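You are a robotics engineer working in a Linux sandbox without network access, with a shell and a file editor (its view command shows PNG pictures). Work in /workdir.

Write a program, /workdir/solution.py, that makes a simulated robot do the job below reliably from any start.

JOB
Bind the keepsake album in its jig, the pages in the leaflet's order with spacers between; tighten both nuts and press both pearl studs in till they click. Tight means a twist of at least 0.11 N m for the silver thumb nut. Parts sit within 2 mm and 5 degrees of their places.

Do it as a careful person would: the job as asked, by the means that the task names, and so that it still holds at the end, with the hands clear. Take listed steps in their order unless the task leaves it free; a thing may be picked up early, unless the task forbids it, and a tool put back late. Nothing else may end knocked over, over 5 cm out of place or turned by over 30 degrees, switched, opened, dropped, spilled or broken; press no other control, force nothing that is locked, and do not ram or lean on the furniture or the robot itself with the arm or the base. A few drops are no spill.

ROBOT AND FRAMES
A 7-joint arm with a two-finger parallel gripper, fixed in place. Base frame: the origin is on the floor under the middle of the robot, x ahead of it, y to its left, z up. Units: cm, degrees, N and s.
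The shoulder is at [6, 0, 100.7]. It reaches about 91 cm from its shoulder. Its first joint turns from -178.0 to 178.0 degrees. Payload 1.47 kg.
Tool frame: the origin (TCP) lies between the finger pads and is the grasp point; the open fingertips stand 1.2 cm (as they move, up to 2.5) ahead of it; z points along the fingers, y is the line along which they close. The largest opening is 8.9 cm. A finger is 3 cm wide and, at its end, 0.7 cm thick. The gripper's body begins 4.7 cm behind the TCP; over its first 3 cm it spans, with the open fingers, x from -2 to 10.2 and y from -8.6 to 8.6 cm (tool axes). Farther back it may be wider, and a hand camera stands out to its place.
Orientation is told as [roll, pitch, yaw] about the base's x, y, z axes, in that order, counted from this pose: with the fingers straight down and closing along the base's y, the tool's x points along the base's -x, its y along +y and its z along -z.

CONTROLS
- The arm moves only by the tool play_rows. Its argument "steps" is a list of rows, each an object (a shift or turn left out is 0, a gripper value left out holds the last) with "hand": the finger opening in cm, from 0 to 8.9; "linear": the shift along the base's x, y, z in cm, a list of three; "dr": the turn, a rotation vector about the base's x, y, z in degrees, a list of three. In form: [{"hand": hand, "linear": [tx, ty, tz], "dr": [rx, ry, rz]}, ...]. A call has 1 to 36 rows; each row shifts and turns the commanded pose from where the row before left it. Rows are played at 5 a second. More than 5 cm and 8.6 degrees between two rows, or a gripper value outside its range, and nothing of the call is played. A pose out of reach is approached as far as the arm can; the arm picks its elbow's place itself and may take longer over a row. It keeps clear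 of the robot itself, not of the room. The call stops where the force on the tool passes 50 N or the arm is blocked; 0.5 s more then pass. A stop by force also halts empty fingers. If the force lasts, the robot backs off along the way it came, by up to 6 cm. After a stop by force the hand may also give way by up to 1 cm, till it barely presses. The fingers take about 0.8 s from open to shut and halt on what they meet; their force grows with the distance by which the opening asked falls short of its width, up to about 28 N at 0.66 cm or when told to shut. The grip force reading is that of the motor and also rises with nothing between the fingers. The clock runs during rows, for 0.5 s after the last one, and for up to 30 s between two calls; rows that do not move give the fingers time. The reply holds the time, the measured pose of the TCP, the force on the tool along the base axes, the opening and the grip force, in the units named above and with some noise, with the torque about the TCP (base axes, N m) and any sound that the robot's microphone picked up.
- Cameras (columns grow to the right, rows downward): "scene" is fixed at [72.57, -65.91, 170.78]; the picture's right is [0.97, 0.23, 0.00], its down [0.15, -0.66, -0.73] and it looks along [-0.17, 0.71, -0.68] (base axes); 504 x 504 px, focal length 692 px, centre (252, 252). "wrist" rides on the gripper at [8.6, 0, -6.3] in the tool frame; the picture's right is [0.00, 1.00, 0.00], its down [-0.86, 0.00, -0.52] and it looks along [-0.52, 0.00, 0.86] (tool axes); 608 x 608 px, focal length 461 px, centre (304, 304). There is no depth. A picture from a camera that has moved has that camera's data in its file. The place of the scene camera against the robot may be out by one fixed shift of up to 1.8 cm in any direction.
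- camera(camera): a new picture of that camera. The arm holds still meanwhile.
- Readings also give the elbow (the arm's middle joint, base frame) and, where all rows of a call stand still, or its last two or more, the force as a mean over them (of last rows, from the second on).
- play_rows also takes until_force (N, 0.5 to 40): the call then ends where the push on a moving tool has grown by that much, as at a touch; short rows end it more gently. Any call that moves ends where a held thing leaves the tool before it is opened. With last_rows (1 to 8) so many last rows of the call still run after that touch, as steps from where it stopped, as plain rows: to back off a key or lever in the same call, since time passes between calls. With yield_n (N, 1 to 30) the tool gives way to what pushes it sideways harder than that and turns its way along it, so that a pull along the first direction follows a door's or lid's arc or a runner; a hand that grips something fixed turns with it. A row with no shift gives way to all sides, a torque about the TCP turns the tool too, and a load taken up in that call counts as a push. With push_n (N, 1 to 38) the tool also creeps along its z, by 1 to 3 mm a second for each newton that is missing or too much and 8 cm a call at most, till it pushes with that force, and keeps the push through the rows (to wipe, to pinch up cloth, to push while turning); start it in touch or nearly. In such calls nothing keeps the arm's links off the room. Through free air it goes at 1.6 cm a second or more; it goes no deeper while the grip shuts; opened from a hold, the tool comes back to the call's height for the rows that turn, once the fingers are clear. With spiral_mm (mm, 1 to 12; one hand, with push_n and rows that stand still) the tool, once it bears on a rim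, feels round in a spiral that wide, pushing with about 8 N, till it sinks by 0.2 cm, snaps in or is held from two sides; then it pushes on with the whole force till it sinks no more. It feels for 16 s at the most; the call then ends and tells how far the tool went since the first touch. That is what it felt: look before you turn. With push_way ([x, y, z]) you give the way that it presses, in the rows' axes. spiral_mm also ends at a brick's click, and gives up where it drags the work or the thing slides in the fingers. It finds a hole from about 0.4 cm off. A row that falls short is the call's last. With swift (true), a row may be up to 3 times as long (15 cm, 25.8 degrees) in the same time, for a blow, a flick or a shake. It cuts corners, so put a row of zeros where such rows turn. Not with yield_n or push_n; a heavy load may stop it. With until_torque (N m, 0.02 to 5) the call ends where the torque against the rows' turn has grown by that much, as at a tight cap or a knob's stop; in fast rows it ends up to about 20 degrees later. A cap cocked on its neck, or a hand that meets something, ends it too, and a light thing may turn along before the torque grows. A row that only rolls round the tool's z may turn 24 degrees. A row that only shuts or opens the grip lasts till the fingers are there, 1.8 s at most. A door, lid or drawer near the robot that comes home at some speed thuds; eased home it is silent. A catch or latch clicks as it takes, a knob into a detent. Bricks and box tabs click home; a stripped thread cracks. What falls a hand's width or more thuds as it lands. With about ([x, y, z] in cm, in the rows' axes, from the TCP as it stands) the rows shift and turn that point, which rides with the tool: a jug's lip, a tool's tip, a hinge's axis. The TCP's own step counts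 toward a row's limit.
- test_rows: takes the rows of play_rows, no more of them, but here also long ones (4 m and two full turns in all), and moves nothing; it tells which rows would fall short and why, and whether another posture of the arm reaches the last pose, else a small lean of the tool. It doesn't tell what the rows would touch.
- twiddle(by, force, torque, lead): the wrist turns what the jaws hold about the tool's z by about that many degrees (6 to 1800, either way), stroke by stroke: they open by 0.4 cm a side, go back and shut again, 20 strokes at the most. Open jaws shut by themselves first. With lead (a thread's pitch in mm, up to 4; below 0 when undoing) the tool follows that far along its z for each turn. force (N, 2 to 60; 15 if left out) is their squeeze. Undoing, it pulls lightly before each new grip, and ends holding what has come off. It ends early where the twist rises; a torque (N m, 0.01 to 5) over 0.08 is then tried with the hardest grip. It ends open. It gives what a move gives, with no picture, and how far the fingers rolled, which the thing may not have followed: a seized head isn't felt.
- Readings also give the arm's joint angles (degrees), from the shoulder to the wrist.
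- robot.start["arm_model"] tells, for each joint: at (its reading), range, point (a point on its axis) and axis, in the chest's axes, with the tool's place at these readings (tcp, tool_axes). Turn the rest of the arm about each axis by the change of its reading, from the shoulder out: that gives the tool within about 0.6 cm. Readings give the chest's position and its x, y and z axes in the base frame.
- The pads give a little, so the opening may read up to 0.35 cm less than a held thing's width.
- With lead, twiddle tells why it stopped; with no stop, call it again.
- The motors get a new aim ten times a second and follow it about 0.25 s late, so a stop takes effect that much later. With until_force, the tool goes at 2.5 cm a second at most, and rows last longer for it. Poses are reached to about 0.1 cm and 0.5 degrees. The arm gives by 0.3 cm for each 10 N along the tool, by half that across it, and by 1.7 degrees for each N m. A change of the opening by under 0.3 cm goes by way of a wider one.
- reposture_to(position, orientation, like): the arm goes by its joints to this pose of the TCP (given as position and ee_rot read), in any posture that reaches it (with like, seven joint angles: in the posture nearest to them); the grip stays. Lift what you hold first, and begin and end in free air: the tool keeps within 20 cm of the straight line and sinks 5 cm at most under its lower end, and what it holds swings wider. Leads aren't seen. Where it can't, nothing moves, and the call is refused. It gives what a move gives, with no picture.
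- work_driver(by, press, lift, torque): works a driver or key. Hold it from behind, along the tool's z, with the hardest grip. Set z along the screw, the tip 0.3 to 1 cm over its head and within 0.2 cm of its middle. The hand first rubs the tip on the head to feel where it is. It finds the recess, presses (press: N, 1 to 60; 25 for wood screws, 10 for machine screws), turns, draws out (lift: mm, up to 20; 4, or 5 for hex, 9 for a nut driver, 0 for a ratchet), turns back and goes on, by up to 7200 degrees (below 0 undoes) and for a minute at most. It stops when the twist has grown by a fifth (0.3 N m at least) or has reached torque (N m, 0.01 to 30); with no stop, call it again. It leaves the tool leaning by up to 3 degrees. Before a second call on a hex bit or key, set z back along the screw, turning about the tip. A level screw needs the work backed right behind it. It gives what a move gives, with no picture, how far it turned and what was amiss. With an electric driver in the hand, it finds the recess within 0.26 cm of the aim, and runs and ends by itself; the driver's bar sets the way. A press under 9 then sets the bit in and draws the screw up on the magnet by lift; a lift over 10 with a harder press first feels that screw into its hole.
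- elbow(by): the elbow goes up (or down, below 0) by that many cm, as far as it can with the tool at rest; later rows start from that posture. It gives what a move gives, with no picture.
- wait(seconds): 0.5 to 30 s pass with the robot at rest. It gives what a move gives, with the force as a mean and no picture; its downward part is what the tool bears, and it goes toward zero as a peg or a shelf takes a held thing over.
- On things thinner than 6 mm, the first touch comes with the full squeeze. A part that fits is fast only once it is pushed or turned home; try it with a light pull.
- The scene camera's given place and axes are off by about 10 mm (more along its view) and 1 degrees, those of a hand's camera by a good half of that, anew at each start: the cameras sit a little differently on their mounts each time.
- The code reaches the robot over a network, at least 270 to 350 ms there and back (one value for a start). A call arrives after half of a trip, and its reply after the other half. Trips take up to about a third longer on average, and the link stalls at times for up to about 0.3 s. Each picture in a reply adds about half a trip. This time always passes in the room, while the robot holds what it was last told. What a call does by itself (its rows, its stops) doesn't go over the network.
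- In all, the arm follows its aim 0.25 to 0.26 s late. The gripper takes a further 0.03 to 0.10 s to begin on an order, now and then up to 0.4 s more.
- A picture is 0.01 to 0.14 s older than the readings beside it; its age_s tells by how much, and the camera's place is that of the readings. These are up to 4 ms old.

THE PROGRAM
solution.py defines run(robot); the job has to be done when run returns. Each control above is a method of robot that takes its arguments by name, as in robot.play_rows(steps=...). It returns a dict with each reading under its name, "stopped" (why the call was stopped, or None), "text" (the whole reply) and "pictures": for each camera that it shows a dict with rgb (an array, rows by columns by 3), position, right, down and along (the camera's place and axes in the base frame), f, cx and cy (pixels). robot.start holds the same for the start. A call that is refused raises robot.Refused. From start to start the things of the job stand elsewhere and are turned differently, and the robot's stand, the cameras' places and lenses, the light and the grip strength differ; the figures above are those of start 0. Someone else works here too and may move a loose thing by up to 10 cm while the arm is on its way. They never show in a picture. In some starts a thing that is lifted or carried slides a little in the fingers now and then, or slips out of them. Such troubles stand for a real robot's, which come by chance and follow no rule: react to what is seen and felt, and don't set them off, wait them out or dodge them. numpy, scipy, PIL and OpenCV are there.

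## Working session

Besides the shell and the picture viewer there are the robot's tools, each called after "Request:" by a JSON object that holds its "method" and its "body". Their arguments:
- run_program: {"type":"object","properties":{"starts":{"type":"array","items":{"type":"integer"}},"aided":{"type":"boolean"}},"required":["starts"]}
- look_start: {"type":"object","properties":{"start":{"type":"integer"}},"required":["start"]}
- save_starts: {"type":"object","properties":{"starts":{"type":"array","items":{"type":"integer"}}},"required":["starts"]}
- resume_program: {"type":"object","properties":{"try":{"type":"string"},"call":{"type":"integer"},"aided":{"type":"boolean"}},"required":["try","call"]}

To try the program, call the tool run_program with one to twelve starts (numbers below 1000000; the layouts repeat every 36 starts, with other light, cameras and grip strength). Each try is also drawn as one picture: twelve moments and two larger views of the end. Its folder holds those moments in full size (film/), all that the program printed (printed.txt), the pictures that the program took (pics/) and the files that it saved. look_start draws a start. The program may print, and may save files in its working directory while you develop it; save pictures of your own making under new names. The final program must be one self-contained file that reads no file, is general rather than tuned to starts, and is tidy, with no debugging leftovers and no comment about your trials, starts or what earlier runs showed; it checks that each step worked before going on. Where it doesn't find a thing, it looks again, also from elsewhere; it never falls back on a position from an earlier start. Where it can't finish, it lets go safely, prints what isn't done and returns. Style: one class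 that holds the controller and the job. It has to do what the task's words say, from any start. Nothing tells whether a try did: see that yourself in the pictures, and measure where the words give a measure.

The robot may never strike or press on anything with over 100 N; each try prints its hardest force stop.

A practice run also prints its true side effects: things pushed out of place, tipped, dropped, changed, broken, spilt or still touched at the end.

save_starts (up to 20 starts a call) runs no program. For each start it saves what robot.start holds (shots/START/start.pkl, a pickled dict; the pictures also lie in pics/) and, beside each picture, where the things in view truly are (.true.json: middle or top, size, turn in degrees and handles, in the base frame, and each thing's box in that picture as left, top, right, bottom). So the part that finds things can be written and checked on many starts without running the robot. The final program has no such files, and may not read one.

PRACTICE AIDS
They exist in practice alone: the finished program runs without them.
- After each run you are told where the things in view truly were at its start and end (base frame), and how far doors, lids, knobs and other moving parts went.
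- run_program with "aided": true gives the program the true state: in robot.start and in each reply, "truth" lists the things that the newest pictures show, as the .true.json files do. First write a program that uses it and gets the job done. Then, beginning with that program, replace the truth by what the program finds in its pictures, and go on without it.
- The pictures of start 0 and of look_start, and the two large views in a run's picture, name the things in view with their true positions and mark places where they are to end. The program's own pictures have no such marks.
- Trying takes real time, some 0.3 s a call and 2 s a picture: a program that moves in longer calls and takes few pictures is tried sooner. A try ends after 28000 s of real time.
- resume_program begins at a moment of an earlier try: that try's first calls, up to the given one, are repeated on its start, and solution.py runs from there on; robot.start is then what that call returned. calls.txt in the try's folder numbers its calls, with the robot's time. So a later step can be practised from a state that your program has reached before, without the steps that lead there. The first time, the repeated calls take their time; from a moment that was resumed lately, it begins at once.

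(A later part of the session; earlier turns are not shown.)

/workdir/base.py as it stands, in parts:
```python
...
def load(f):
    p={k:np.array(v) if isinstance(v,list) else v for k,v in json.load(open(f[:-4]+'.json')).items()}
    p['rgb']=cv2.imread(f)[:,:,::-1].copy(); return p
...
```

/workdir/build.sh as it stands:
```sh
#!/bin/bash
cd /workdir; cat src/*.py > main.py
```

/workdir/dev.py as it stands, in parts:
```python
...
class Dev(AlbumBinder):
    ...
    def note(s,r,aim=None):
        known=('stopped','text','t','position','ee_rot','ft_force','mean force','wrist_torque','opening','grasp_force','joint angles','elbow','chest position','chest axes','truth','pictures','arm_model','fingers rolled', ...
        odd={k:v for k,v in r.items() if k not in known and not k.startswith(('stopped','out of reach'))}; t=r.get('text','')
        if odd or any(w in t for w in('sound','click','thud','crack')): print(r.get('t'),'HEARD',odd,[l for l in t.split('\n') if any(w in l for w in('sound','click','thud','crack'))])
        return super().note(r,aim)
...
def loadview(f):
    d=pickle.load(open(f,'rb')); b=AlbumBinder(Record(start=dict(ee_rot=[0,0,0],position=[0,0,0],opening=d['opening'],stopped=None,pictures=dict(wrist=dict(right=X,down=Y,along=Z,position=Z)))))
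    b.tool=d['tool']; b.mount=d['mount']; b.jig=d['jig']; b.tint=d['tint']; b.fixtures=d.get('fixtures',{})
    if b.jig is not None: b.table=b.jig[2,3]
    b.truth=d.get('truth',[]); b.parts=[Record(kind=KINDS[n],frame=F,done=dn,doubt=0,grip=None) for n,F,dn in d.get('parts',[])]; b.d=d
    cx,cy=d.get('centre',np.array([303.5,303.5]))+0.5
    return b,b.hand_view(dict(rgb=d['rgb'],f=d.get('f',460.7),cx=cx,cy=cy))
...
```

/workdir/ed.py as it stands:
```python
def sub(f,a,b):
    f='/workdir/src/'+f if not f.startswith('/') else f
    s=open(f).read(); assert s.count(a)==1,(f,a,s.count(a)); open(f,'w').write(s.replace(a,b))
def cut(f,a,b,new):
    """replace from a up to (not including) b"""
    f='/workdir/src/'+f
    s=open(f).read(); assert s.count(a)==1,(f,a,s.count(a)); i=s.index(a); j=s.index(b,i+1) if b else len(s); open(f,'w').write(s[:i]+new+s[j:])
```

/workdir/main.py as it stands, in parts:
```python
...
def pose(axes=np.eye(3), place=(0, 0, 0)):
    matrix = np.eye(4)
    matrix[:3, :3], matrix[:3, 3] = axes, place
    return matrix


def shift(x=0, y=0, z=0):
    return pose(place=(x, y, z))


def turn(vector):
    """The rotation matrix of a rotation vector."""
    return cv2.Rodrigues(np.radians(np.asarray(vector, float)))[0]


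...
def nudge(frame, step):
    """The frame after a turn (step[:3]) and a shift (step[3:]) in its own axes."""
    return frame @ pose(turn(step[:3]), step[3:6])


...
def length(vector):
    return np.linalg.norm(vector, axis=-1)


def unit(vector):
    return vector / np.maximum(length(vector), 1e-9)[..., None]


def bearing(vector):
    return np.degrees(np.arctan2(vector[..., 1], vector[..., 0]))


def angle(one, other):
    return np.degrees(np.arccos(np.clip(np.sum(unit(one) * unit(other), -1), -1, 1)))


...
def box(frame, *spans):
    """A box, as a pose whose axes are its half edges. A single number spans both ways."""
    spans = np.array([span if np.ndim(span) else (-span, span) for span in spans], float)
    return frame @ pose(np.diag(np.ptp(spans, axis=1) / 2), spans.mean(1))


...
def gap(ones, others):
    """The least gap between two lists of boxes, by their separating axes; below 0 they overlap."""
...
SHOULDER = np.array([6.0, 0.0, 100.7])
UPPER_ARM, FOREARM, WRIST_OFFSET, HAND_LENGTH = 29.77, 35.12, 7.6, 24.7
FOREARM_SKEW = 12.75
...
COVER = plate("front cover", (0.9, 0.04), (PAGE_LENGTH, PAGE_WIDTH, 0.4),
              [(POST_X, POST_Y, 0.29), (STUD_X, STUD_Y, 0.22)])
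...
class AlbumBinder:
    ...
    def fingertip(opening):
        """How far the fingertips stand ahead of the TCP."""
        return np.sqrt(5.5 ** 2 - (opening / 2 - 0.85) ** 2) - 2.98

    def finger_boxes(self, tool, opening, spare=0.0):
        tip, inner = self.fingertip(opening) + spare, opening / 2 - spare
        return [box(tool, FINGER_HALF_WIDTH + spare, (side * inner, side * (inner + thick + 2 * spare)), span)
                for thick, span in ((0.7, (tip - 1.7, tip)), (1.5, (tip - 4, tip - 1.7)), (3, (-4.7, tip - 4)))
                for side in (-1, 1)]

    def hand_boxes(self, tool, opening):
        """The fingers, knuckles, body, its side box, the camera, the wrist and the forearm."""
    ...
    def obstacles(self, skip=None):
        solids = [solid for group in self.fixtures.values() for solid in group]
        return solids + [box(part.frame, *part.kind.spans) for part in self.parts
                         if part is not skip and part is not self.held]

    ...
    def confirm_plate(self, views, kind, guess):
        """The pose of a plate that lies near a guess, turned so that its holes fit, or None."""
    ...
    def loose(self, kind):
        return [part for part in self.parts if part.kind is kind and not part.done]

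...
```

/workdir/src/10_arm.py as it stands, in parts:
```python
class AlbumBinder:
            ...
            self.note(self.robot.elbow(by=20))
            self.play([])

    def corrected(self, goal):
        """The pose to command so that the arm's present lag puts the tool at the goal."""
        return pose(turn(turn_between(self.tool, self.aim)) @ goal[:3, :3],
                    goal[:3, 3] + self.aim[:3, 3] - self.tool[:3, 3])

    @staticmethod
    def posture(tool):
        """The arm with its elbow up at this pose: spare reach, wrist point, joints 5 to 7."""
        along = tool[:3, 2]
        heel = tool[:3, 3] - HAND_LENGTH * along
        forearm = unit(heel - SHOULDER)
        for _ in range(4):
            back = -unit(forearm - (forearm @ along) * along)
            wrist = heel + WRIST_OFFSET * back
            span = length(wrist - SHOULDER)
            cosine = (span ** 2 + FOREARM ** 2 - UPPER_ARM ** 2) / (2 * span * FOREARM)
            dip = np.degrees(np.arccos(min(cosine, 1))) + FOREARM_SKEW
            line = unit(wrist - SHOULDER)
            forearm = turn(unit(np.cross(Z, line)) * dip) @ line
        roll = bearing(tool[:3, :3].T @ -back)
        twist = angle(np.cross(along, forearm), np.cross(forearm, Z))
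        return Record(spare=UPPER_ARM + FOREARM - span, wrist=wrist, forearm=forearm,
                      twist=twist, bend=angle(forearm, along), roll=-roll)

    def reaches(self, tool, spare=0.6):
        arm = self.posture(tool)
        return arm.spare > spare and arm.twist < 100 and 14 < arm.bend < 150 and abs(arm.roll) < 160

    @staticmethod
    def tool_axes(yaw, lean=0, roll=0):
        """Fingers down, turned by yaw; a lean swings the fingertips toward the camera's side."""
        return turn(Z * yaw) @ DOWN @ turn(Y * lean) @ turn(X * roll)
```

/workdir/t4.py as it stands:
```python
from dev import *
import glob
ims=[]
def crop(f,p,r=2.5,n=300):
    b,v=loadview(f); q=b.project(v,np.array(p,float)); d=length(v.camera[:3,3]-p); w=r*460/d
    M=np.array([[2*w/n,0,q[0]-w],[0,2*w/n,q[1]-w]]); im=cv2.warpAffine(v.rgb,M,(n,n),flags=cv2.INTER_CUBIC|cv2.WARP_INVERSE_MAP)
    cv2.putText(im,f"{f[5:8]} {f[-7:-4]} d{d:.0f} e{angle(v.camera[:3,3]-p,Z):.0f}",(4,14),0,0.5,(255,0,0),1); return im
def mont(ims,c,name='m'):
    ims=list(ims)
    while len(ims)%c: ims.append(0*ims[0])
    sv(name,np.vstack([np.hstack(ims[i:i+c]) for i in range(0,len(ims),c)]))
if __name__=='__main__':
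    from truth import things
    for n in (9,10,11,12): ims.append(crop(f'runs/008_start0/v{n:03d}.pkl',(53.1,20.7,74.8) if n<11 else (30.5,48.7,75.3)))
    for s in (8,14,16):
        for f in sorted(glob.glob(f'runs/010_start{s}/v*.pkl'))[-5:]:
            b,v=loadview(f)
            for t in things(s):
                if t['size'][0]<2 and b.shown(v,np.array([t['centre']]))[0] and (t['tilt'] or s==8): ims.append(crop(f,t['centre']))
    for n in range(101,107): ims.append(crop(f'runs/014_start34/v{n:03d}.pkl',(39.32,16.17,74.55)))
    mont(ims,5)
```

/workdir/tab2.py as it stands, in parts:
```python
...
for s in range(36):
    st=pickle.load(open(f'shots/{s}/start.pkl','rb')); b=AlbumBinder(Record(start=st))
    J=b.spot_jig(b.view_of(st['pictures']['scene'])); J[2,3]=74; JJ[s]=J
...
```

Request:
{"method": "run_program", "body": {"starts": [1,2,3,18,25,35,4,10,19,26]}}

```text
start 1: the program ran to its end; ended at 69 s after 33 calls; force stops 0; side effects: none; picture: runs/032_start1/film.png
truly, at the start (base frame, cm): spacer strip middle [35.2, 29.8, 75.8], turned -42.0 degrees; pink page middle [74.7, 1.4, 75.9], turned -45.0 degrees; spacer strip middle [37.9, 32.7, 75.8], turned -42.0 degrees; yellow page middle [70.8, 16.7, 75.9], turned -45.0 degrees; spacer strip middle [40.6, 35.7, 75.8], turned -42.0 degrees; green page middle [69.0, -4.5, 75.9], turned -45.0 degrees; spacer strip middle [43.3, 38.6, 75.8], turned -42.0 degrees; blue page middle [65.1, 10.9, 75.9], turned -45.0 degrees; spacer strip middle [46.0, 41.5, 75.8], turned -42.0 degrees; purple page middle [59.3, 5.1, 75.9], turned -45.0 degrees; spacer strip middle [48.7, 44.5, 75.8], turned -42.0 degrees; front cover middle [86.8, 6.4, 75.6], turned 76.0 degrees;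 silver thumb nut middle [45.6, 24.6, 74.5], turned -88.0 degrees; pearl stud middle [51.1, 17.5, 74.8], turned 71.0 degrees; silver thumb nut middle [57.2, 16.0, 74.5], turned -13.0 degrees; back cover middle [55.9, 28.7, 77.2], turned -45.0 degrees
truly, at the end (base frame, cm): pink page middle [74.7, 1.4, 75.9], turned -45.0 degrees; yellow page middle [70.8, 16.7, 75.9], turned -45.0 degrees; green page middle [69.0, -4.5, 75.9], turned -45.0 degrees; blue page middle [65.1, 10.9, 75.9], turned -45.0 degrees; spacer strip middle [46.0, 41.5, 75.8], turned -42.0 degrees; purple page middle [59.3, 5.1, 75.9], turned -45.0 degrees; spacer strip middle [48.7, 44.5, 75.8], turned -42.0 degrees; front cover middle [86.8, 6.4, 75.6], turned 76.0 degrees; page rest middle [69.9, 6.1, 74.8], turned -45.0 degrees; pencil case middle [102.5, 16.0, 77.0], turned -51.0 degrees; album leaflet middle [72.1, 40.7, 87.3], turned -45.0 degrees; back cover middle [55.9, 28.7, 77.2], turned -45.0 degrees
34 v8 calibrate: True [55.77 28.64 74.02] yaw -44.9 tilt [0. 0.] mount [-0.35  0.62 -0.41] [ 0.25 -0.11  0.34]
46 v9 read_leaflet: ['pink', 'yellow', 'green', 'blue', 'purple']
68 v12 examine: True front cover [37.8   6.21  1.67] yaw 121.2 tilt [32.5  0.1]
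SAVED far t 68.2

start 2: the program ran to its end; ended at 69 s after 35 calls; force stops 0; side effects: none; picture: runs/032_start2/film.png
truly, at the start (base frame, cm): spacer strip middle [34.5, 22.8, 75.8], turned -44.0 degrees; pink page middle [74.5, -4.2, 75.9], turned -47.0 degrees; spacer strip middle [37.2, 25.7, 75.8], turned -44.0 degrees; yellow page middle [71.2, 11.4, 75.9], turned -47.0 degrees; spacer strip middle [40.0, 28.6, 75.8], turned -44.0 degrees; green page middle [66.5, -10.1, 75.9], turned 170.0 degrees; spacer strip middle [42.8, 31.5, 75.8], turned -44.0 degrees; blue page middle [65.2, 5.8, 75.9], turned -47.0 degrees; spacer strip middle [45.5, 34.4, 75.8], turned -44.0 degrees; purple page middle [58.9, -1.8, 75.5], turned 28.0 degrees; spacer strip middle [48.3, 37.3, 75.8], turned -44.0 degrees; front cover middle [89.7, -2.2, 74.6], turned 108.0 degrees; silver thumb nut middle [35.6, 46.5, 74.5], turned -20.0 degrees; pearl stud middle [60.2, 28.5, 74.8], turned -163.0 degrees; silver thumb nut middle [42.7, 50.3, 74.5], turned -178.0 degrees; pearl stud middle [24.6, 32.3, 74.8], turned -30.0 degrees
truly, at the end (base frame, cm): spacer strip middle [34.5, 22.8, 75.8], turned -44.0 degrees; pink page middle [74.5, -4.2, 75.9], turned -47.0 degrees; spacer strip middle [37.2, 25.7, 75.8], turned -44.0 degrees; yellow page middle [71.2, 11.4, 75.9], turned -47.0 degrees; spacer strip middle [40.0, 28.6, 75.8], turned -44.0 degrees; green page middle [66.5, -10.1, 75.9], turned 170.0 degrees; spacer strip middle [42.8, 31.5, 75.8], turned -44.0 degrees; blue page middle [65.2, 5.8, 75.9], turned -47.0 degrees; spacer strip middle [45.5, 34.4, 75.8], turned -44.0 degrees; purple page middle [58.9, -1.8, 75.5],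 turned 28.0 degrees; spacer strip middle [48.3, 37.3, 75.8], turned -44.0 degrees; front cover middle [89.7, -2.2, 74.6], turned 108.0 degrees; silver thumb nut middle [35.6, 46.5, 74.5], turned -20.0 degrees; pearl stud middle [60.2, 28.5, 74.8], turned -163.0 degrees; silver thumb nut middle [42.7, 50.3, 74.5], turned -178.0 degrees; pearl stud middle [24.6, 32.3, 74.8], turned -30.0 degrees
33 v9 calibrate: True [55.8  21.57 73.95] yaw -45.0 tilt [0. 0.] mount [ 0.33 -0.03  0.34] [ 0.82  0.21 -0.2 ]
46 v10 read_leaflet: ['pink', 'yellow', 'green', 'blue', 'purple']
69 v13 examine: True front cover [40.78  7.23  0.86] yaw 153.0 tilt [10.   0.7]
SAVED far t 68.8

start 3: the program ran to its end; ended at 66 s after 33 calls; force stops 0; side effects: none; picture: runs/032_start3/film.png
truly, at the start (base frame, cm): spacer strip middle [30.8, 34.0, 75.8], turned -45.0 degrees; pink page middle [74.2, 3.9, 75.9], turned -41.0 degrees; spacer strip middle [33.6, 36.8, 75.8], turned -45.0 degrees; yellow page middle [69.2, 19.0, 75.9], turned -41.0 degrees; spacer strip middle [36.4, 39.7, 75.8], turned -45.0 degrees; green page middle [68.8, -2.3, 75.9], turned -41.0 degrees; spacer strip middle [39.2, 42.5, 75.8], turned -45.0 degrees; blue page middle [63.8, 12.7, 75.9], turned -41.0 degrees; spacer strip middle [42.1, 45.3, 75.8], turned -45.0 degrees; purple page middle [58.5, 6.5, 75.9], turned -41.0 degrees; spacer strip middle [44.9, 48.2, 75.8], turned -45.0 degrees; front cover middle [85.1, 17.2, 74.2], turned 126.0 degrees; silver thumb nut middle [38.9, 25.9, 74.5], turned 150.0 degrees; pearl stud middle [55.5, 39.6, 74.8], turned 160.0 degrees; silver thumb nut middle [26.4, 49.8, 74.5], turned 89.0 degrees; pearl stud middle [45.2, 56.5,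 74.8], turned -162.0 degrees
truly, at the end (base frame, cm): spacer strip middle [30.8, 34.0, 75.8], turned -45.0 degrees; pink page middle [74.2, 3.9, 75.9], turned -41.0 degrees; spacer strip middle [33.6, 36.8, 75.8], turned -45.0 degrees; yellow page middle [69.2, 19.0, 75.9], turned -41.0 degrees; spacer strip middle [36.4, 39.7, 75.8], turned -45.0 degrees; green page middle [68.8, -2.3, 75.9], turned -41.0 degrees; spacer strip middle [39.2, 42.5, 75.8], turned -45.0 degrees; blue page middle [63.8, 12.7, 75.9], turned -41.0 degrees; spacer strip middle [42.1, 45.3, 75.8], turned -45.0 degrees; purple page middle [58.5, 6.5, 75.9], turned -41.0 degrees; spacer strip middle [44.9, 48.2, 75.8], turned -45.0 degrees; front cover middle [85.1, 17.2, 74.2], turned 126.0 degrees; silver thumb nut middle [38.9, 25.9, 74.5], turned 150.0 degrees; pearl stud middle [55.5, 39.6, 74.8], turned 160.0 degrees; silver thumb nut middle [26.4, 49.8, 74.5], turned 89.0 degrees; pearl stud middle [45.2, 56.5, 74.8], turned -162.0 degrees
29 v8 calibrate: True [52.25 32.18 73.97] yaw -44.9 tilt [0. 0.] mount [-0.14  0.36 -0.54] [-0.3   0.09 -0.41]
38 v9 read_leaflet: ['pink', 'yellow', 'green', 'blue', 'purple']
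66 v12 examine: True front cover [33.83 12.55  0.44] yaw 171.2 tilt [-0.6  0.5]
SAVED far t 65.5

start 18: the program ran to its end; ended at 71 s after 35 calls; force stops 0; side effects: none; picture: runs/032_start18/film.png
truly, at the start (base frame, cm): spacer strip middle [35.6, 34.9, 75.8], turned -40.0 degrees; pink page middle [74.1, 11.3, 75.9], turned -49.0 degrees; spacer strip middle [38.2, 38.0, 75.8], turned -40.0 degrees; yellow page middle [71.3, 26.9, 75.9], turned -49.0 degrees; spacer strip middle [40.8, 41.0, 75.8], turned -40.0 degrees; green page middle [67.9, 5.9, 75.9], turned -49.0 degrees; spacer strip middle [43.3, 44.1, 75.8], turned -40.0 degrees; blue page middle [65.1, 21.5, 75.9], turned -49.0 degrees; spacer strip middle [45.9, 47.2, 75.8], turned -40.0 degrees; purple page middle [59.0, 16.1, 75.9], turned -49.0 degrees; spacer strip middle [48.5, 50.2, 75.8], turned -40.0 degrees; front cover middle [85.0, 14.2, 75.8], turned 108.0 degrees; silver thumb nut middle [23.4, 44.6, 74.5], turned -28.0 degrees; pearl stud middle [49.2, 28.8, 74.8], turned 36.0 degrees; silver thumb nut middle [30.4, 51.6, 74.5], turned 158.0 degrees; pearl stud middle [26.6, 49.6, 74.8], turned 40.0 degrees
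truly, at the end (base frame, cm): spacer strip middle [35.6, 34.9, 75.8], turned -40.0 degrees; pink page middle [74.1, 11.3, 75.9], turned -49.0 degrees; spacer strip middle [38.2, 38.0, 75.8], turned -40.0 degrees; yellow page middle [71.3, 26.9, 75.9], turned -49.0 degrees; spacer strip middle [40.8, 41.0, 75.8], turned -40.0 degrees; green page middle [67.9, 5.9, 75.9], turned -49.0 degrees; spacer strip middle [43.3, 44.1, 75.8], turned -40.0 degrees; blue page middle [65.1, 21.5, 75.9], turned -49.0 degrees; spacer strip middle [45.9, 47.2, 75.8], turned -40.0 degrees; purple page middle [59.0, 16.1, 75.9], turned -49.0 degrees; spacer strip middle [48.5, 50.2, 75.8], turned -40.0 degrees; front cover middle [85.0, 14.2, 75.8], turned 108.0 degrees; silver thumb nut middle [23.4, 44.6, 74.5], turned -28.0 degrees; pearl stud middle [49.2, 28.8, 74.8], turned 36.0 degrees; silver thumb nut middle [30.4, 51.6, 74.5], turned 158.0 degrees; pearl stud middle [26.6, 49.6, 74.8], turned 40.0 degrees
34 v8 calibrate: True [55.77 35.72 73.96] yaw -45.0 tilt [0. 0.] mount [ 0.14 -0.87 -0.16] [-0.33 -0.39  0.36]
43 v9 read_leaflet: ['pink', 'yellow', 'green', 'blue', 'purple']
70 v12 examine: True front cover [35.88  5.48  1.96] yaw 152.7 tilt [  6.5 -13.9]
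SAVED far t 70.5

start 25: the program ran to its end; ended at 66 s after 31 calls; force stops 0; side effects: none; picture: runs/032_start25/film.png
truly, at the start (base frame, cm): spacer strip middle [34.0, 23.9, 75.8], turned -46.0 degrees; pink page middle [75.2, -2.8, 75.9], turned -37.0 degrees; spacer strip middle [36.8, 26.7, 75.8], turned -46.0 degrees; yellow page middle [69.3, 11.9, 75.9], turned -37.0 degrees; spacer strip middle [39.7, 29.5, 75.8], turned -46.0 degrees; green page middle [70.2, -9.4, 75.9], turned -37.0 degrees; spacer strip middle [42.6, 32.2, 75.8], turned -46.0 degrees; blue page middle [64.3, 5.4, 75.9], turned -37.0 degrees; spacer strip middle [45.5, 35.0, 75.8], turned -46.0 degrees; purple page middle [59.4, -1.1, 75.9], turned -37.0 degrees; spacer strip middle [48.4, 37.8, 75.8], turned -46.0 degrees; front cover middle [87.2, 4.0, 75.3], turned -101.0 degrees; silver thumb nut middle [45.1, 9.1, 74.5], turned -7.0 degrees; pearl stud middle [41.3, 16.1, 74.8], turned -73.0 degrees; silver thumb nut middle [21.3, 29.5, 74.5], turned 125.0 degrees; pearl stud middle [52.0, 11.4, 74.8], turned -103.0 degrees
truly, at the end (base frame, cm): spacer strip middle [34.0, 23.9, 75.8], turned -46.0 degrees; pink page middle [75.2, -2.8, 75.9], turned -37.0 degrees; spacer strip middle [36.8, 26.7, 75.8], turned -46.0 degrees; yellow page middle [69.3, 11.9, 75.9], turned -37.0 degrees; spacer strip middle [39.7, 29.5, 75.8], turned -46.0 degrees; green page middle [70.2, -9.4, 75.9], turned -37.0 degrees; spacer strip middle [42.6, 32.2, 75.8], turned -46.0 degrees; blue page middle [64.3, 5.4, 75.9], turned -37.0 degrees; spacer strip middle [45.5, 35.0, 75.8], turned -46.0 degrees; purple page middle [59.4, -1.1, 75.9], turned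 -37.0 degrees; spacer strip middle [48.4, 37.8, 75.8], turned -46.0 degrees; front cover middle [87.2, 4.0, 75.3], turned -101.0 degrees; silver thumb nut middle [45.1, 9.1, 74.5], turned -7.0 degrees; pearl stud middle [41.3, 16.1, 74.8], turned -73.0 degrees; silver thumb nut middle [21.3, 29.5, 74.5], turned 125.0 degrees; pearl stud middle [52.0, 11.4, 74.8], turned -103.0 degrees
33 v9 calibrate: True [55.8  21.57 73.98] yaw -45.1 tilt [0. 0.] mount [-0.05 -0.75 -0.12] [-0.04 -0.06  0.37]
46 v10 read_leaflet: ['pink', 'yellow', 'green', 'blue', 'purple']
66 v13 examine: True front cover [34.66  9.83  1.49] yaw -55.6 tilt [-26.4  -0.1]
SAVED far t 65.8

start 35: the program ran to its end; ended at 71 s after 35 calls; force stops 0; side effects: none; picture: runs/032_start35/film.png
truly, at the start (base frame, cm): spacer strip middle [39.2, 24.5, 75.8], turned -37.0 degrees; pink page middle [77.4, -0.7, 75.9], turned -47.0 degrees; spacer strip middle [41.6, 27.7, 75.8], turned -37.0 degrees; yellow page middle [74.2, 14.9, 75.9], turned -47.0 degrees; spacer strip middle [44.1, 30.8, 75.8], turned -37.0 degrees; green page middle [68.3, -2.1, 75.9], turned 135.0 degrees; spacer strip middle [46.5, 34.0, 75.8], turned -37.0 degrees; blue page middle [68.2, 9.3, 75.9], turned -47.0 degrees; spacer strip middle [48.9, 37.2, 75.8], turned -37.0 degrees; purple page middle [58.2, 6.1, 75.9], turned 165.0 degrees; spacer strip middle [51.4, 40.4, 75.8], turned -37.0 degrees; front cover middle [86.7, 6.0, 75.5], turned -80.0 degrees; silver thumb nut middle [47.7, 12.9, 74.5], turned -17.0 degrees; pearl stud middle [54.9, 52.5, 74.8], turned -77.0 degrees; silver thumb nut middle [49.8, 49.1, 74.5], turned 53.0 degrees; pearl stud middle [56.5, 55.7, 74.8],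 turned -140.0 degrees
truly, at the end (base frame, cm): spacer strip middle [39.2, 24.5, 75.8], turned -37.0 degrees; pink page middle [77.4, -0.7, 75.9], turned -47.0 degrees; spacer strip middle [41.6, 27.7, 75.8], turned -37.0 degrees; yellow page middle [74.2, 14.9, 75.9], turned -47.0 degrees; spacer strip middle [44.1, 30.8, 75.8], turned -37.0 degrees; green page middle [68.3, -2.1, 75.9], turned 135.0 degrees; spacer strip middle [46.5, 34.0, 75.8], turned -37.0 degrees; blue page middle [68.2, 9.3, 75.9], turned -47.0 degrees; spacer strip middle [48.9, 37.2, 75.8], turned -37.0 degrees; purple page middle [58.2, 6.1, 75.9], turned 165.0 degrees; spacer strip middle [51.4, 40.4, 75.8], turned -37.0 degrees; front cover middle [86.7, 6.0, 75.5], turned -80.0 degrees; silver thumb nut middle [47.7, 12.9, 74.5], turned -17.0 degrees; pearl stud middle [54.9, 52.5, 74.8], turned -77.0 degrees; silver thumb nut middle [49.8, 49.1, 74.5], turned 53.0 degrees; pearl stud middle [56.5, 55.7, 74.8], turned -140.0 degrees
35 v9 calibrate: True [59.31 25.11 73.99] yaw -44.9 tilt [0. 0.] mount [-0.03 -0.69  0.05] [-0.29  0.25 -0.2 ]
48 v10 read_leaflet: ['pink', 'yellow', 'green', 'blue', 'purple']
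70 v13 examine: True front cover [32.89  5.81  1.67] yaw -34.9 tilt [ 2.6 -5.1]
SAVED far t 69.9

start 4: the program ran to its end; ended at 67 s after 33 calls; force stops 0; side effects: none; picture: runs/032_start4/film.png
truly, at the start (base frame, cm): spacer strip middle [30.8, 41.1, 75.8], turned -45.0 degrees; pink page middle [70.7, 14.4, 75.9], turned -44.0 degrees; spacer strip middle [33.6, 43.9, 75.8], turned -45.0 degrees; yellow page middle [66.5, 29.7, 75.9], turned -44.0 degrees; spacer strip middle [36.4, 46.7, 75.8], turned -45.0 degrees; green page middle [65.0, 8.4, 75.9], turned -44.0 degrees; spacer strip middle [39.2, 49.6, 75.8], turned -45.0 degrees; blue page middle [60.8, 23.8, 75.9], turned -44.0 degrees; spacer strip middle [42.1, 52.4, 75.8], turned -45.0 degrees; purple page middle [50.9, 19.9, 75.9], turned 97.0 degrees; spacer strip middle [44.9, 55.2, 75.8], turned -45.0 degrees; front cover middle [83.8, 20.1, 75.2], turned 71.0 degrees; silver thumb nut middle [41.1, 32.2, 74.5], turned -111.0 degrees; pearl stud middle [53.5, 48.3, 74.8], turned -122.0 degrees; silver thumb nut middle [23.5, 52.4, 74.5], turned -13.0 degrees; pearl stud middle [24.1, 41.2, 74.8], turned 91.0 degrees
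truly, at the end (base frame, cm): pink page middle [70.7, 14.4, 75.9], turned -44.0 degrees; spacer strip middle [33.6, 43.9, 75.8], turned -45.0 degrees; yellow page middle [66.5, 29.7, 75.9], turned -44.0 degrees; spacer strip middle [36.4, 46.7, 75.8], turned -45.0 degrees; green page middle [65.0, 8.4, 75.9], turned -44.0 degrees; spacer strip middle [39.2, 49.6, 75.8], turned -45.0 degrees; blue page middle [60.8, 23.8, 75.9], turned -44.0 degrees; spacer strip middle [42.1, 52.4, 75.8], turned -45.0 degrees; purple page middle [50.9, 19.9, 75.9], turned 97.0 degrees; spacer strip middle [44.9, 55.2, 75.8], turned -45.0 degrees; front cover middle [83.8, 20.1, 75.2], turned 71.0 degrees; silver thumb nut middle [41.1, 32.2, 74.5], turned -111.0 degrees; page rest middle [65.8, 19.1, 74.8], turned -44.0 degrees; pencil case middle [99.0, 26.6, 77.0], turned -51.0 degrees; album leaflet middle [68.6, 51.3, 87.3], turned -45.0 degrees
31 v8 calibrate: True [52.25 39.26 73.97] yaw -45.0 tilt [0. 0.] mount [ 0.29 -0.2  -1.1 ] [ 0.   -0.52 -0.01]
40 v9 read_leaflet: ['pink', 'yellow', 'green', 'blue', 'purple']
66 v12 examine: True front cover [35.94  8.78  1.44] yaw 116.4 tilt [24.2 -0. ]
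SAVED far t 66.3

start 10: the program ran to its end; ended at 74 s after 39 calls; force stops 0; side effects: none; picture: runs/032_start10/film.png
truly, at the start (base frame, cm): spacer strip middle [36.6, 25.6, 75.8], turned -50.0 degrees; pink page middle [80.7, -1.5, 75.9], turned -44.0 degrees; spacer strip middle [39.7, 28.2, 75.8], turned -50.0 degrees; yellow page middle [76.6, 13.9, 75.9], turned -44.0 degrees; spacer strip middle [42.7, 30.8, 75.8], turned -50.0 degrees; green page middle [75.7, -9.0, 75.9], turned 161.0 degrees; spacer strip middle [45.8, 33.4, 75.8], turned -50.0 degrees; blue page middle [70.9, 7.9, 75.9], turned -44.0 degrees; spacer strip middle [48.8, 36.0, 75.8], turned -50.0 degrees; purple page middle [64.9, -0.2, 75.5], turned -145.0 degrees; spacer strip middle [51.9, 38.6, 75.8], turned -50.0 degrees; front cover middle [91.6, 6.8, 75.2], turned -134.0 degrees; pearl stud middle [31.8, 42.0, 74.8], turned -161.0 degrees; silver thumb nut middle [27.2, 36.6, 74.5], turned -76.0 degrees; pearl stud middle [63.2, 31.5, 74.8], turned -148.0 degrees; spacer rest middle [42.2, 34.5, 74.8], turned -50.0 degrees
truly, at the end (base frame, cm): spacer strip middle [36.6, 25.6, 75.8], turned -50.0 degrees; pink page middle [80.7, -1.5, 75.9], turned -44.0 degrees; spacer strip middle [39.7, 28.2, 75.8], turned -50.0 degrees; yellow page middle [76.6, 13.9, 75.9], turned -44.0 degrees; green page middle [75.7, -9.0, 75.9], turned 161.0 degrees; spacer strip middle [45.8, 33.4, 75.8], turned -50.0 degrees; blue page middle [70.9, 7.9, 75.9], turned -44.0 degrees; spacer strip middle [48.8, 36.0, 75.8], turned -50.0 degrees; purple page middle [64.9, -0.2, 75.5], turned -145.0 degrees; spacer strip middle [51.9, 38.6, 75.8], turned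 -50.0 degrees; front cover middle [91.6, 6.8, 75.2], turned -134.0 degrees; page rest middle [75.8, 3.2, 74.8], turned -44.0 degrees; pencil case middle [106.1, 12.5, 77.0], turned -51.0 degrees; album leaflet middle [75.6, 37.2, 87.3], turned -45.0 degrees; back cover middle [59.4, 25.2, 77.2], turned -45.0 degrees
37 v9 calibrate: True [59.32 25.12 73.99] yaw -45.0 tilt [0. 0.] mount [0.56 0.11 0.06] [ 0.13 -0.35  0.48]
50 v10 read_leaflet: ['pink', 'yellow', 'green', 'blue', 'purple']
74 v13 examine: True front cover [35.8   9.89  1.44] yaw -89.5 tilt [ 9.6 -6.8]
SAVED far t 73.5

start 19: the program ran to its end; ended at 69 s after 33 calls; force stops 0; side effects: none; picture: runs/032_start19/film.png
truly, at the start (base frame, cm): spacer strip middle [34.3, 23.4, 75.8], turned -45.0 degrees; pink page middle [75.5, -5.2, 75.9], turned -49.0 degrees; spacer strip middle [37.1, 26.2, 75.8], turned -45.0 degrees; yellow page middle [72.6, 10.4, 75.9], turned -49.0 degrees; spacer strip middle [39.9, 29.1, 75.8], turned -45.0 degrees; green page middle [69.3, -10.6, 75.9], turned -49.0 degrees; spacer strip middle [42.8, 31.9, 75.8], turned -45.0 degrees; blue page middle [66.5, 5.0, 75.9], turned -49.0 degrees; spacer strip middle [45.6, 34.7, 75.8], turned -45.0 degrees; purple page middle [60.3, -0.4, 75.9], turned -49.0 degrees; spacer strip middle [48.4, 37.6, 75.8], turned -45.0 degrees; front cover middle [89.8, -2.9, 75.2], turned -44.0 degrees; silver thumb nut middle [36.2, 45.2, 74.5], turned 113.0 degrees; pearl stud middle [45.1, 18.8, 74.8], turned -137.0 degrees; silver thumb nut middle [48.1, 11.8, 74.5], turned 80.0 degrees; pearl stud middle [49.3, 47.5, 74.8], turned 136.0 degrees
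truly, at the end (base frame, cm): spacer strip middle [34.3, 23.4, 75.8], turned -45.0 degrees; pink page middle [75.5, -5.2, 75.9], turned -49.0 degrees; spacer strip middle [37.1, 26.2, 75.8], turned -45.0 degrees; yellow page middle [72.6, 10.4, 75.9], turned -49.0 degrees; spacer strip middle [39.9, 29.1, 75.8], turned -45.0 degrees; green page middle [69.3, -10.6, 75.9], turned -49.0 degrees; spacer strip middle [42.8, 31.9, 75.8], turned -45.0 degrees; blue page middle [66.5, 5.0, 75.9], turned -49.0 degrees; spacer strip middle [45.6, 34.7, 75.8], turned -45.0 degrees; purple page middle [60.3, -0.4, 75.9], turned -49.0 degrees; spacer strip middle [48.4, 37.6, 75.8], turned -45.0 degrees; front cover middle [89.8, -2.9, 75.2], turned -44.0 degrees; silver thumb nut middle [36.2, 45.2, 74.5], turned 113.0 degrees; pearl stud middle [45.1, 18.8, 74.8], turned -137.0 degrees; silver thumb nut middle [48.1, 11.8, 74.5], turned 80.0 degrees; pearl stud middle [49.3, 47.5, 74.8], turned 136.0 degrees
34 v9 calibrate: True [55.79 21.58 73.96] yaw -45.0 tilt [0. 0.] mount [-0.07 -0.53 -0.54] [ 0.17 -0.19  0.36]
48 v10 read_leaflet: ['pink', 'yellow', 'green', 'blue', 'purple']
68 v13 examine: True front cover [41.37  6.71  1.42] yaw 1.0 tilt [-0.1 11.2]
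SAVED far t 67.8

start 26: the program ran to its end; ended at 71 s after 33 calls; force stops 0; side effects: none; picture: runs/032_start26/film.png
truly, at the start (base frame, cm): spacer strip middle [35.1, 15.2, 75.8], turned -42.0 degrees; pink page middle [73.7, -11.6, 75.9], turned -49.0 degrees; spacer strip middle [37.8, 18.1, 75.8], turned -42.0 degrees; yellow page middle [71.1, 4.1, 75.9], turned -49.0 degrees; spacer strip middle [40.4, 21.1, 75.8], turned -42.0 degrees; green page middle [67.5, -16.9, 75.9], turned -49.0 degrees; spacer strip middle [43.1, 24.1, 75.8], turned -42.0 degrees; blue page middle [63.5, -0.2, 75.9], turned 149.0 degrees; spacer strip middle [45.8, 27.0, 75.8], turned -42.0 degrees; purple page middle [56.1, -6.3, 75.7], turned 129.0 degrees; spacer strip middle [48.5, 30.0, 75.8], turned -42.0 degrees; front cover middle [86.2, -2.9, 74.2], turned -58.0 degrees; silver thumb nut middle [61.1, 18.2, 74.5], turned 95.0 degrees; pearl stud middle [54.0, 45.4, 74.8], turned 4.0 degrees; silver thumb nut middle [34.7, 30.1, 75.3], turned 65.0 degrees; pearl stud middle [46.7, 39.6, 74.8], turned 145.0 degrees
truly, at the end (base frame, cm): spacer strip middle [35.1, 15.2, 75.8], turned -42.0 degrees; pink page middle [73.7, -11.6, 75.9], turned -49.0 degrees; spacer strip middle [37.8, 18.1, 75.8], turned -42.0 degrees; yellow page middle [71.1, 4.1, 75.9], turned -49.0 degrees; spacer strip middle [40.4, 21.1, 75.8], turned -42.0 degrees; green page middle [67.5, -16.9, 75.9], turned -49.0 degrees; spacer strip middle [43.1, 24.1, 75.8], turned -42.0 degrees; blue page middle [63.5, -0.2, 75.9], turned 149.0 degrees; spacer strip middle [45.8, 27.0, 75.8], turned -42.0 degrees; purple page middle [56.1, -6.3, 75.7], turned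 129.0 degrees; spacer strip middle [48.5, 30.0, 75.8], turned -42.0 degrees; front cover middle [86.2, -2.9, 74.2], turned -58.0 degrees; silver thumb nut middle [61.1, 18.2, 74.5], turned 95.0 degrees; pearl stud middle [54.0, 45.4, 74.8], turned 4.0 degrees; silver thumb nut middle [34.7, 30.1, 75.3], turned 65.0 degrees; pearl stud middle [46.7, 39.6, 74.8], turned 145.0 degrees
34 v9 calibrate: True [55.79 14.5  73.98] yaw -45.0 tilt [0. 0.] mount [0.76 0.09 0.42] [ 0.16 -0.39 -0.24]
47 v10 read_leaflet: ['pink', 'yellow', 'green', 'blue', 'purple']
70 v13 examine: True front cover [33.76  9.15  0.34] yaw -12.6 tilt [-0.7  0.1]
SAVED far t 70.5
```

```bash
cd /workdir && python3 - <<'E'
from t4 import *
import glob
ims=[]
for s in (1,2,3,18,25,35,4,10,19,26):
    f=sorted(glob.glob(f'runs/032_start{s}/v*.pkl'))[-1]
    im=cv2.resize(pickle.load(open(f,'rb'))['rgb'],(330,330),interpolation=cv2.INTER_AREA); cv2.putText(im,str(s),(4,16),0,0.6,(255,0,0),2); ims.append(im)
mont(ims,5)
E
```

```text
(no output)
```

View /workdir/v/m.png

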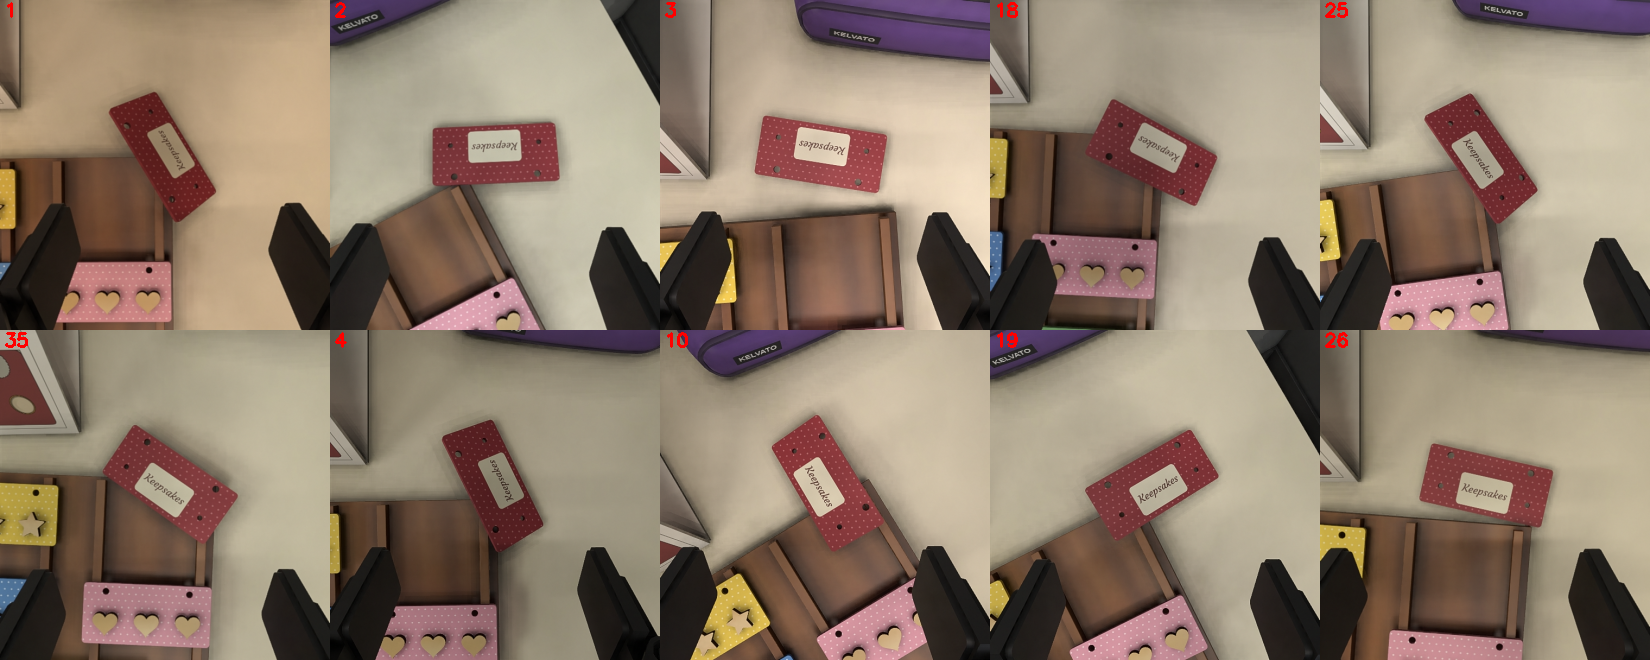

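```bash
cd /workdir && python3 - <<'E'
from ed import *
cut('10_arm.py','''    @staticmethod
    def posture(tool):''','''    @staticmethod
    def tool_axes(''','''    @staticmethod
    def posture(tool):
        """The arm at this pose: its spare reach, its wrist and forearm, and whether the wrist is at ease.

        The elbow stays up, unless the arm is nearly stretched: then it goes where it reaches farthest.
        """
        along = tool[:3, 2]
        heel = tool[:3, 3] - HAND_LENGTH * along
        forearm = unit(heel - SHOULDER)
        for _ in range(4):
            back = -unit(forearm - (forearm @ along) * along)
            wrist = heel + WRIST_OFFSET * back
            span = length(wrist - SHOULDER)
            cosine = (span ** 2 + FOREARM ** 2 - UPPER_ARM ** 2) / (2 * span * FOREARM)
            dip = np.degrees(np.arccos(min(cosine, 1))) + FOREARM_SKEW
            line = unit(wrist - SHOULDER)
            forearm = turn(unit(np.cross(Z, line)) * dip) @ line
            spare = UPPER_ARM + FOREARM - span
            if spare < 6:
                break
        twist, bend = angle(np.cross(along, forearm), np.cross(forearm, Z)), angle(forearm, along)
        easy = (twist < 100 and 14 < bend < 150 or spare < 6 and bend < 25) and abs(bearing(-back @ tool[:3, :3])) < 160
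        return Record(spare=spare, wrist=wrist, forearm=forearm, easy=easy)

    def reaches(self, tool, spare=0.6):
        arm = self.posture(tool)
        return arm.spare > spare and arm.easy

''')
E
./build.sh; cat > t19.py <<'E'
from dev import *
import glob,time
def load(s):
    f=sorted(glob.glob(f'runs/032_start{s}/v*.pkl'))[-1] if s not in(0,28,30) else f'runs/031_start{s}/v0{12 if s==0 else 13}.pkl'
    b,v=loadview(f); p=b.loose(COVER)[0]; p.frame=b.confirm_plate([v],COVER,p.frame); b.parts=[p]; b.aim=b.tool; b.album=b.jig
    return b,p
if __name__=='__main__':
  for s in (0,1,2,3,18,25,28,30,35,26,19,10,4):
    b,part=load(s); kind=COVER; roll=np.degrees(np.arcsin(part.frame[2,1])); obs=b.obstacles(part); own=[box(part.frame,*kind.spans)]
    o=f"{s:2d} roll {roll:3.0f} "
    for skew in (0,12,24,34,44):
        best=(-9,)
        for slant,side,sg in product((0,roll/2,roll),(0,180),(1,-1)):
            stand=nudge(part.frame,(-slant,0,0,0,0,0)); stand=nudge(stand,(0,0,0,0,0,-kind.width/2*np.sin(np.radians(abs(slant)))))
            w=kind.width*np.cos(np.radians(slant))/np.cos(np.radians(skew)); op=min(8.9,w+1.2)
            for lean,offset,depth in product((22,30,38,46,54,58),(0,0.8,-0.8,1.6,-1.6,2.5,-2.5,3.5,-3.5),(0.28,0.2)):
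                if abs(offset)+2.6*np.tan(np.radians(skew))>4.6: continue
                axes=b.tool_axes(0,lean)
                T=stand@shift(offset)@pose(turn(Z*(side+sg*skew)))@pose(axes,(0,0,-depth)-axes@(-1.48,0,b.fingertip(w)))
                arm=b.posture(T)
                if arm.spare<max(best[0],-1) or not arm.easy: continue
                hand=b.hand_boxes(T,op)
                if gap(hand[:6]+b.finger_boxes(T,w),obs)>0.05 and gap(hand[6:],obs)>0.3 and gap(hand,own)>0.1: best=(arm.spare,round(slant),lean,offset)
        o+=f"| {skew}: {best[0]:4.1f} {str(best[1:]):15s}"
    print(o)
E
python3 t19.py
```

```text
 0 roll  -1 | 0: -9.0 ()             | 12: -9.0 ()             | 24: -9.0 ()             | 34: -9.0 ()             | 44:  0.1 (-1, 54, 1.6)  
 1 roll  32 | 0: -9.0 ()             | 12: -9.0 ()             | 24: -9.0 ()             | 34: -9.0 ()             | 44: -9.0 ()             
 2 roll  10 | 0: -9.0 ()             | 12: -9.0 ()             | 24: -0.1 (10, 58, -0.8) | 34:  2.4 (10, 58, 1.6)  | 44:  3.4 (10, 54, 1.6)  
 3 roll  -1 | 0: -9.0 ()             | 12: -9.0 ()             | 24:  0.7 (0, 38, -2.5)  | 34:  3.5 (0, 46, -2.5)  | 44:  3.1 (0, 38, -1.6)  
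18 roll   6 | 0: -9.0 ()             | 12: -9.0 ()             | 24:  0.9 (6, 58, -1.6)  | 34:  3.6 (6, 58, 2.5)   | 44:  5.6 (6, 58, 0.8)   
25 roll -26 | 0: -9.0 ()             | 12: -9.0 ()             | 24: -9.0 ()             | 34: -9.0 ()             | 44: -9.0 ()             
28 roll  -1 | 0: -9.0 ()             | 12: -9.0 ()             | 24: -9.0 ()             | 34:  1.7 (0, 58, 2.5)   | 44:  2.8 (-1, 54, 1.6)  
30 roll  18 | 0: -9.0 ()             | 12: -9.0 ()             | 24: -9.0 ()             | 34: -9.0 ()             | 44: -9.0 ()             
35 roll   3 | 0: -9.0 ()             | 12: -9.0 ()             | 24: -0.5 (0, 58, 2.5)   | 34:  2.4 (0, 58, 2.5)   | 44:  4.5 (0, 58, 1.6)   
26 roll  -1 | 0: -9.0 ()             | 12: -9.0 ()             | 24: -9.0 ()             | 34: -9.0 ()             | 44: -9.0 ()             
19 roll  -0 | 0:  2.2 (0, 58, -3.5)  | 12:  4.7 (0, 58, -3.5)  | 24:  5.4 (0, 58, -2.5)  | 34:  5.8 (0, 58, -2.5)  | 44:  5.0 (0, 58, -1.6)  
10 roll  10 | 0:  2.6 (0, 58, 3.5)   | 12:  4.5 (0, 58, 3.5)   | 24:  4.6 (0, 58, 2.5)   | 34:  4.6 (0, 58, 2.5)   | 44:  3.7 (0, 58, 1.6)   
 4 roll  24 | 0: -0.3 (24, 58, 1.6)  | 12:  3.4 (24, 58, 0.8)  | 24:  3.2 (12, 58, 2.5)  | 34:  5.8 (12, 58, 0)    | 44:  5.8 (12, 54, 0)    
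```

```bash
cd /workdir && python3 - <<'E'
from t4 import *
ims=[]
for s in (0,26,28,32,10,7):
    st=pickle.load(open(f'shots/{s}/start.pkl','rb'))
    im=np.array(st['pictures']['scene']['rgb']).copy(); cv2.putText(im,str(s),(4,16),0,0.6,(255,0,0),2); ims.append(im)
mont(ims,3)
E
python3 -c "
import pickle
for r in ('032_start26/v011','032_start10/v011','032_start1/v010'):
  d=pickle.load(open('runs/'+r+'.pkl','rb')); print(len(d['truth']))
d=pickle.load(open('runs/031_start0/v010.pkl','rb'))
for t in d['truth']:
  if 'page' not in t['name'] and 'strip' not in t['name']: print(t)
"
```

```text
0
0
0
{'name': 'front cover', 'centre': [88.8, 16.9, 75.3], 'size': [11.0, 5.2, 0.4], 'yaw': -71.0, 'tilt': 11, 'foot_top_z': [74.0, 76.6]}
{'name': 'silver thumb nut', 'centre': [30.5, 48.7, 75.3], 'size': [1.8, 1.7, 1.1], 'yaw': 90.0, 'tilt': 0, 'foot_top_z': [74.8, 75.9]}
{'name': 'pearl stud', 'centre': [53.1, 20.7, 74.8], 'size': [1.5, 1.5, 1.5], 'yaw': -13.0, 'tilt': 0, 'foot_top_z': [74.0, 75.5]}
{'name': 'silver thumb nut', 'centre': [34.7, 54.0, 75.3], 'size': [1.8, 1.7, 1.1], 'yaw': 35.0, 'tilt': 0, 'foot_top_z': [74.8, 75.9]}
```

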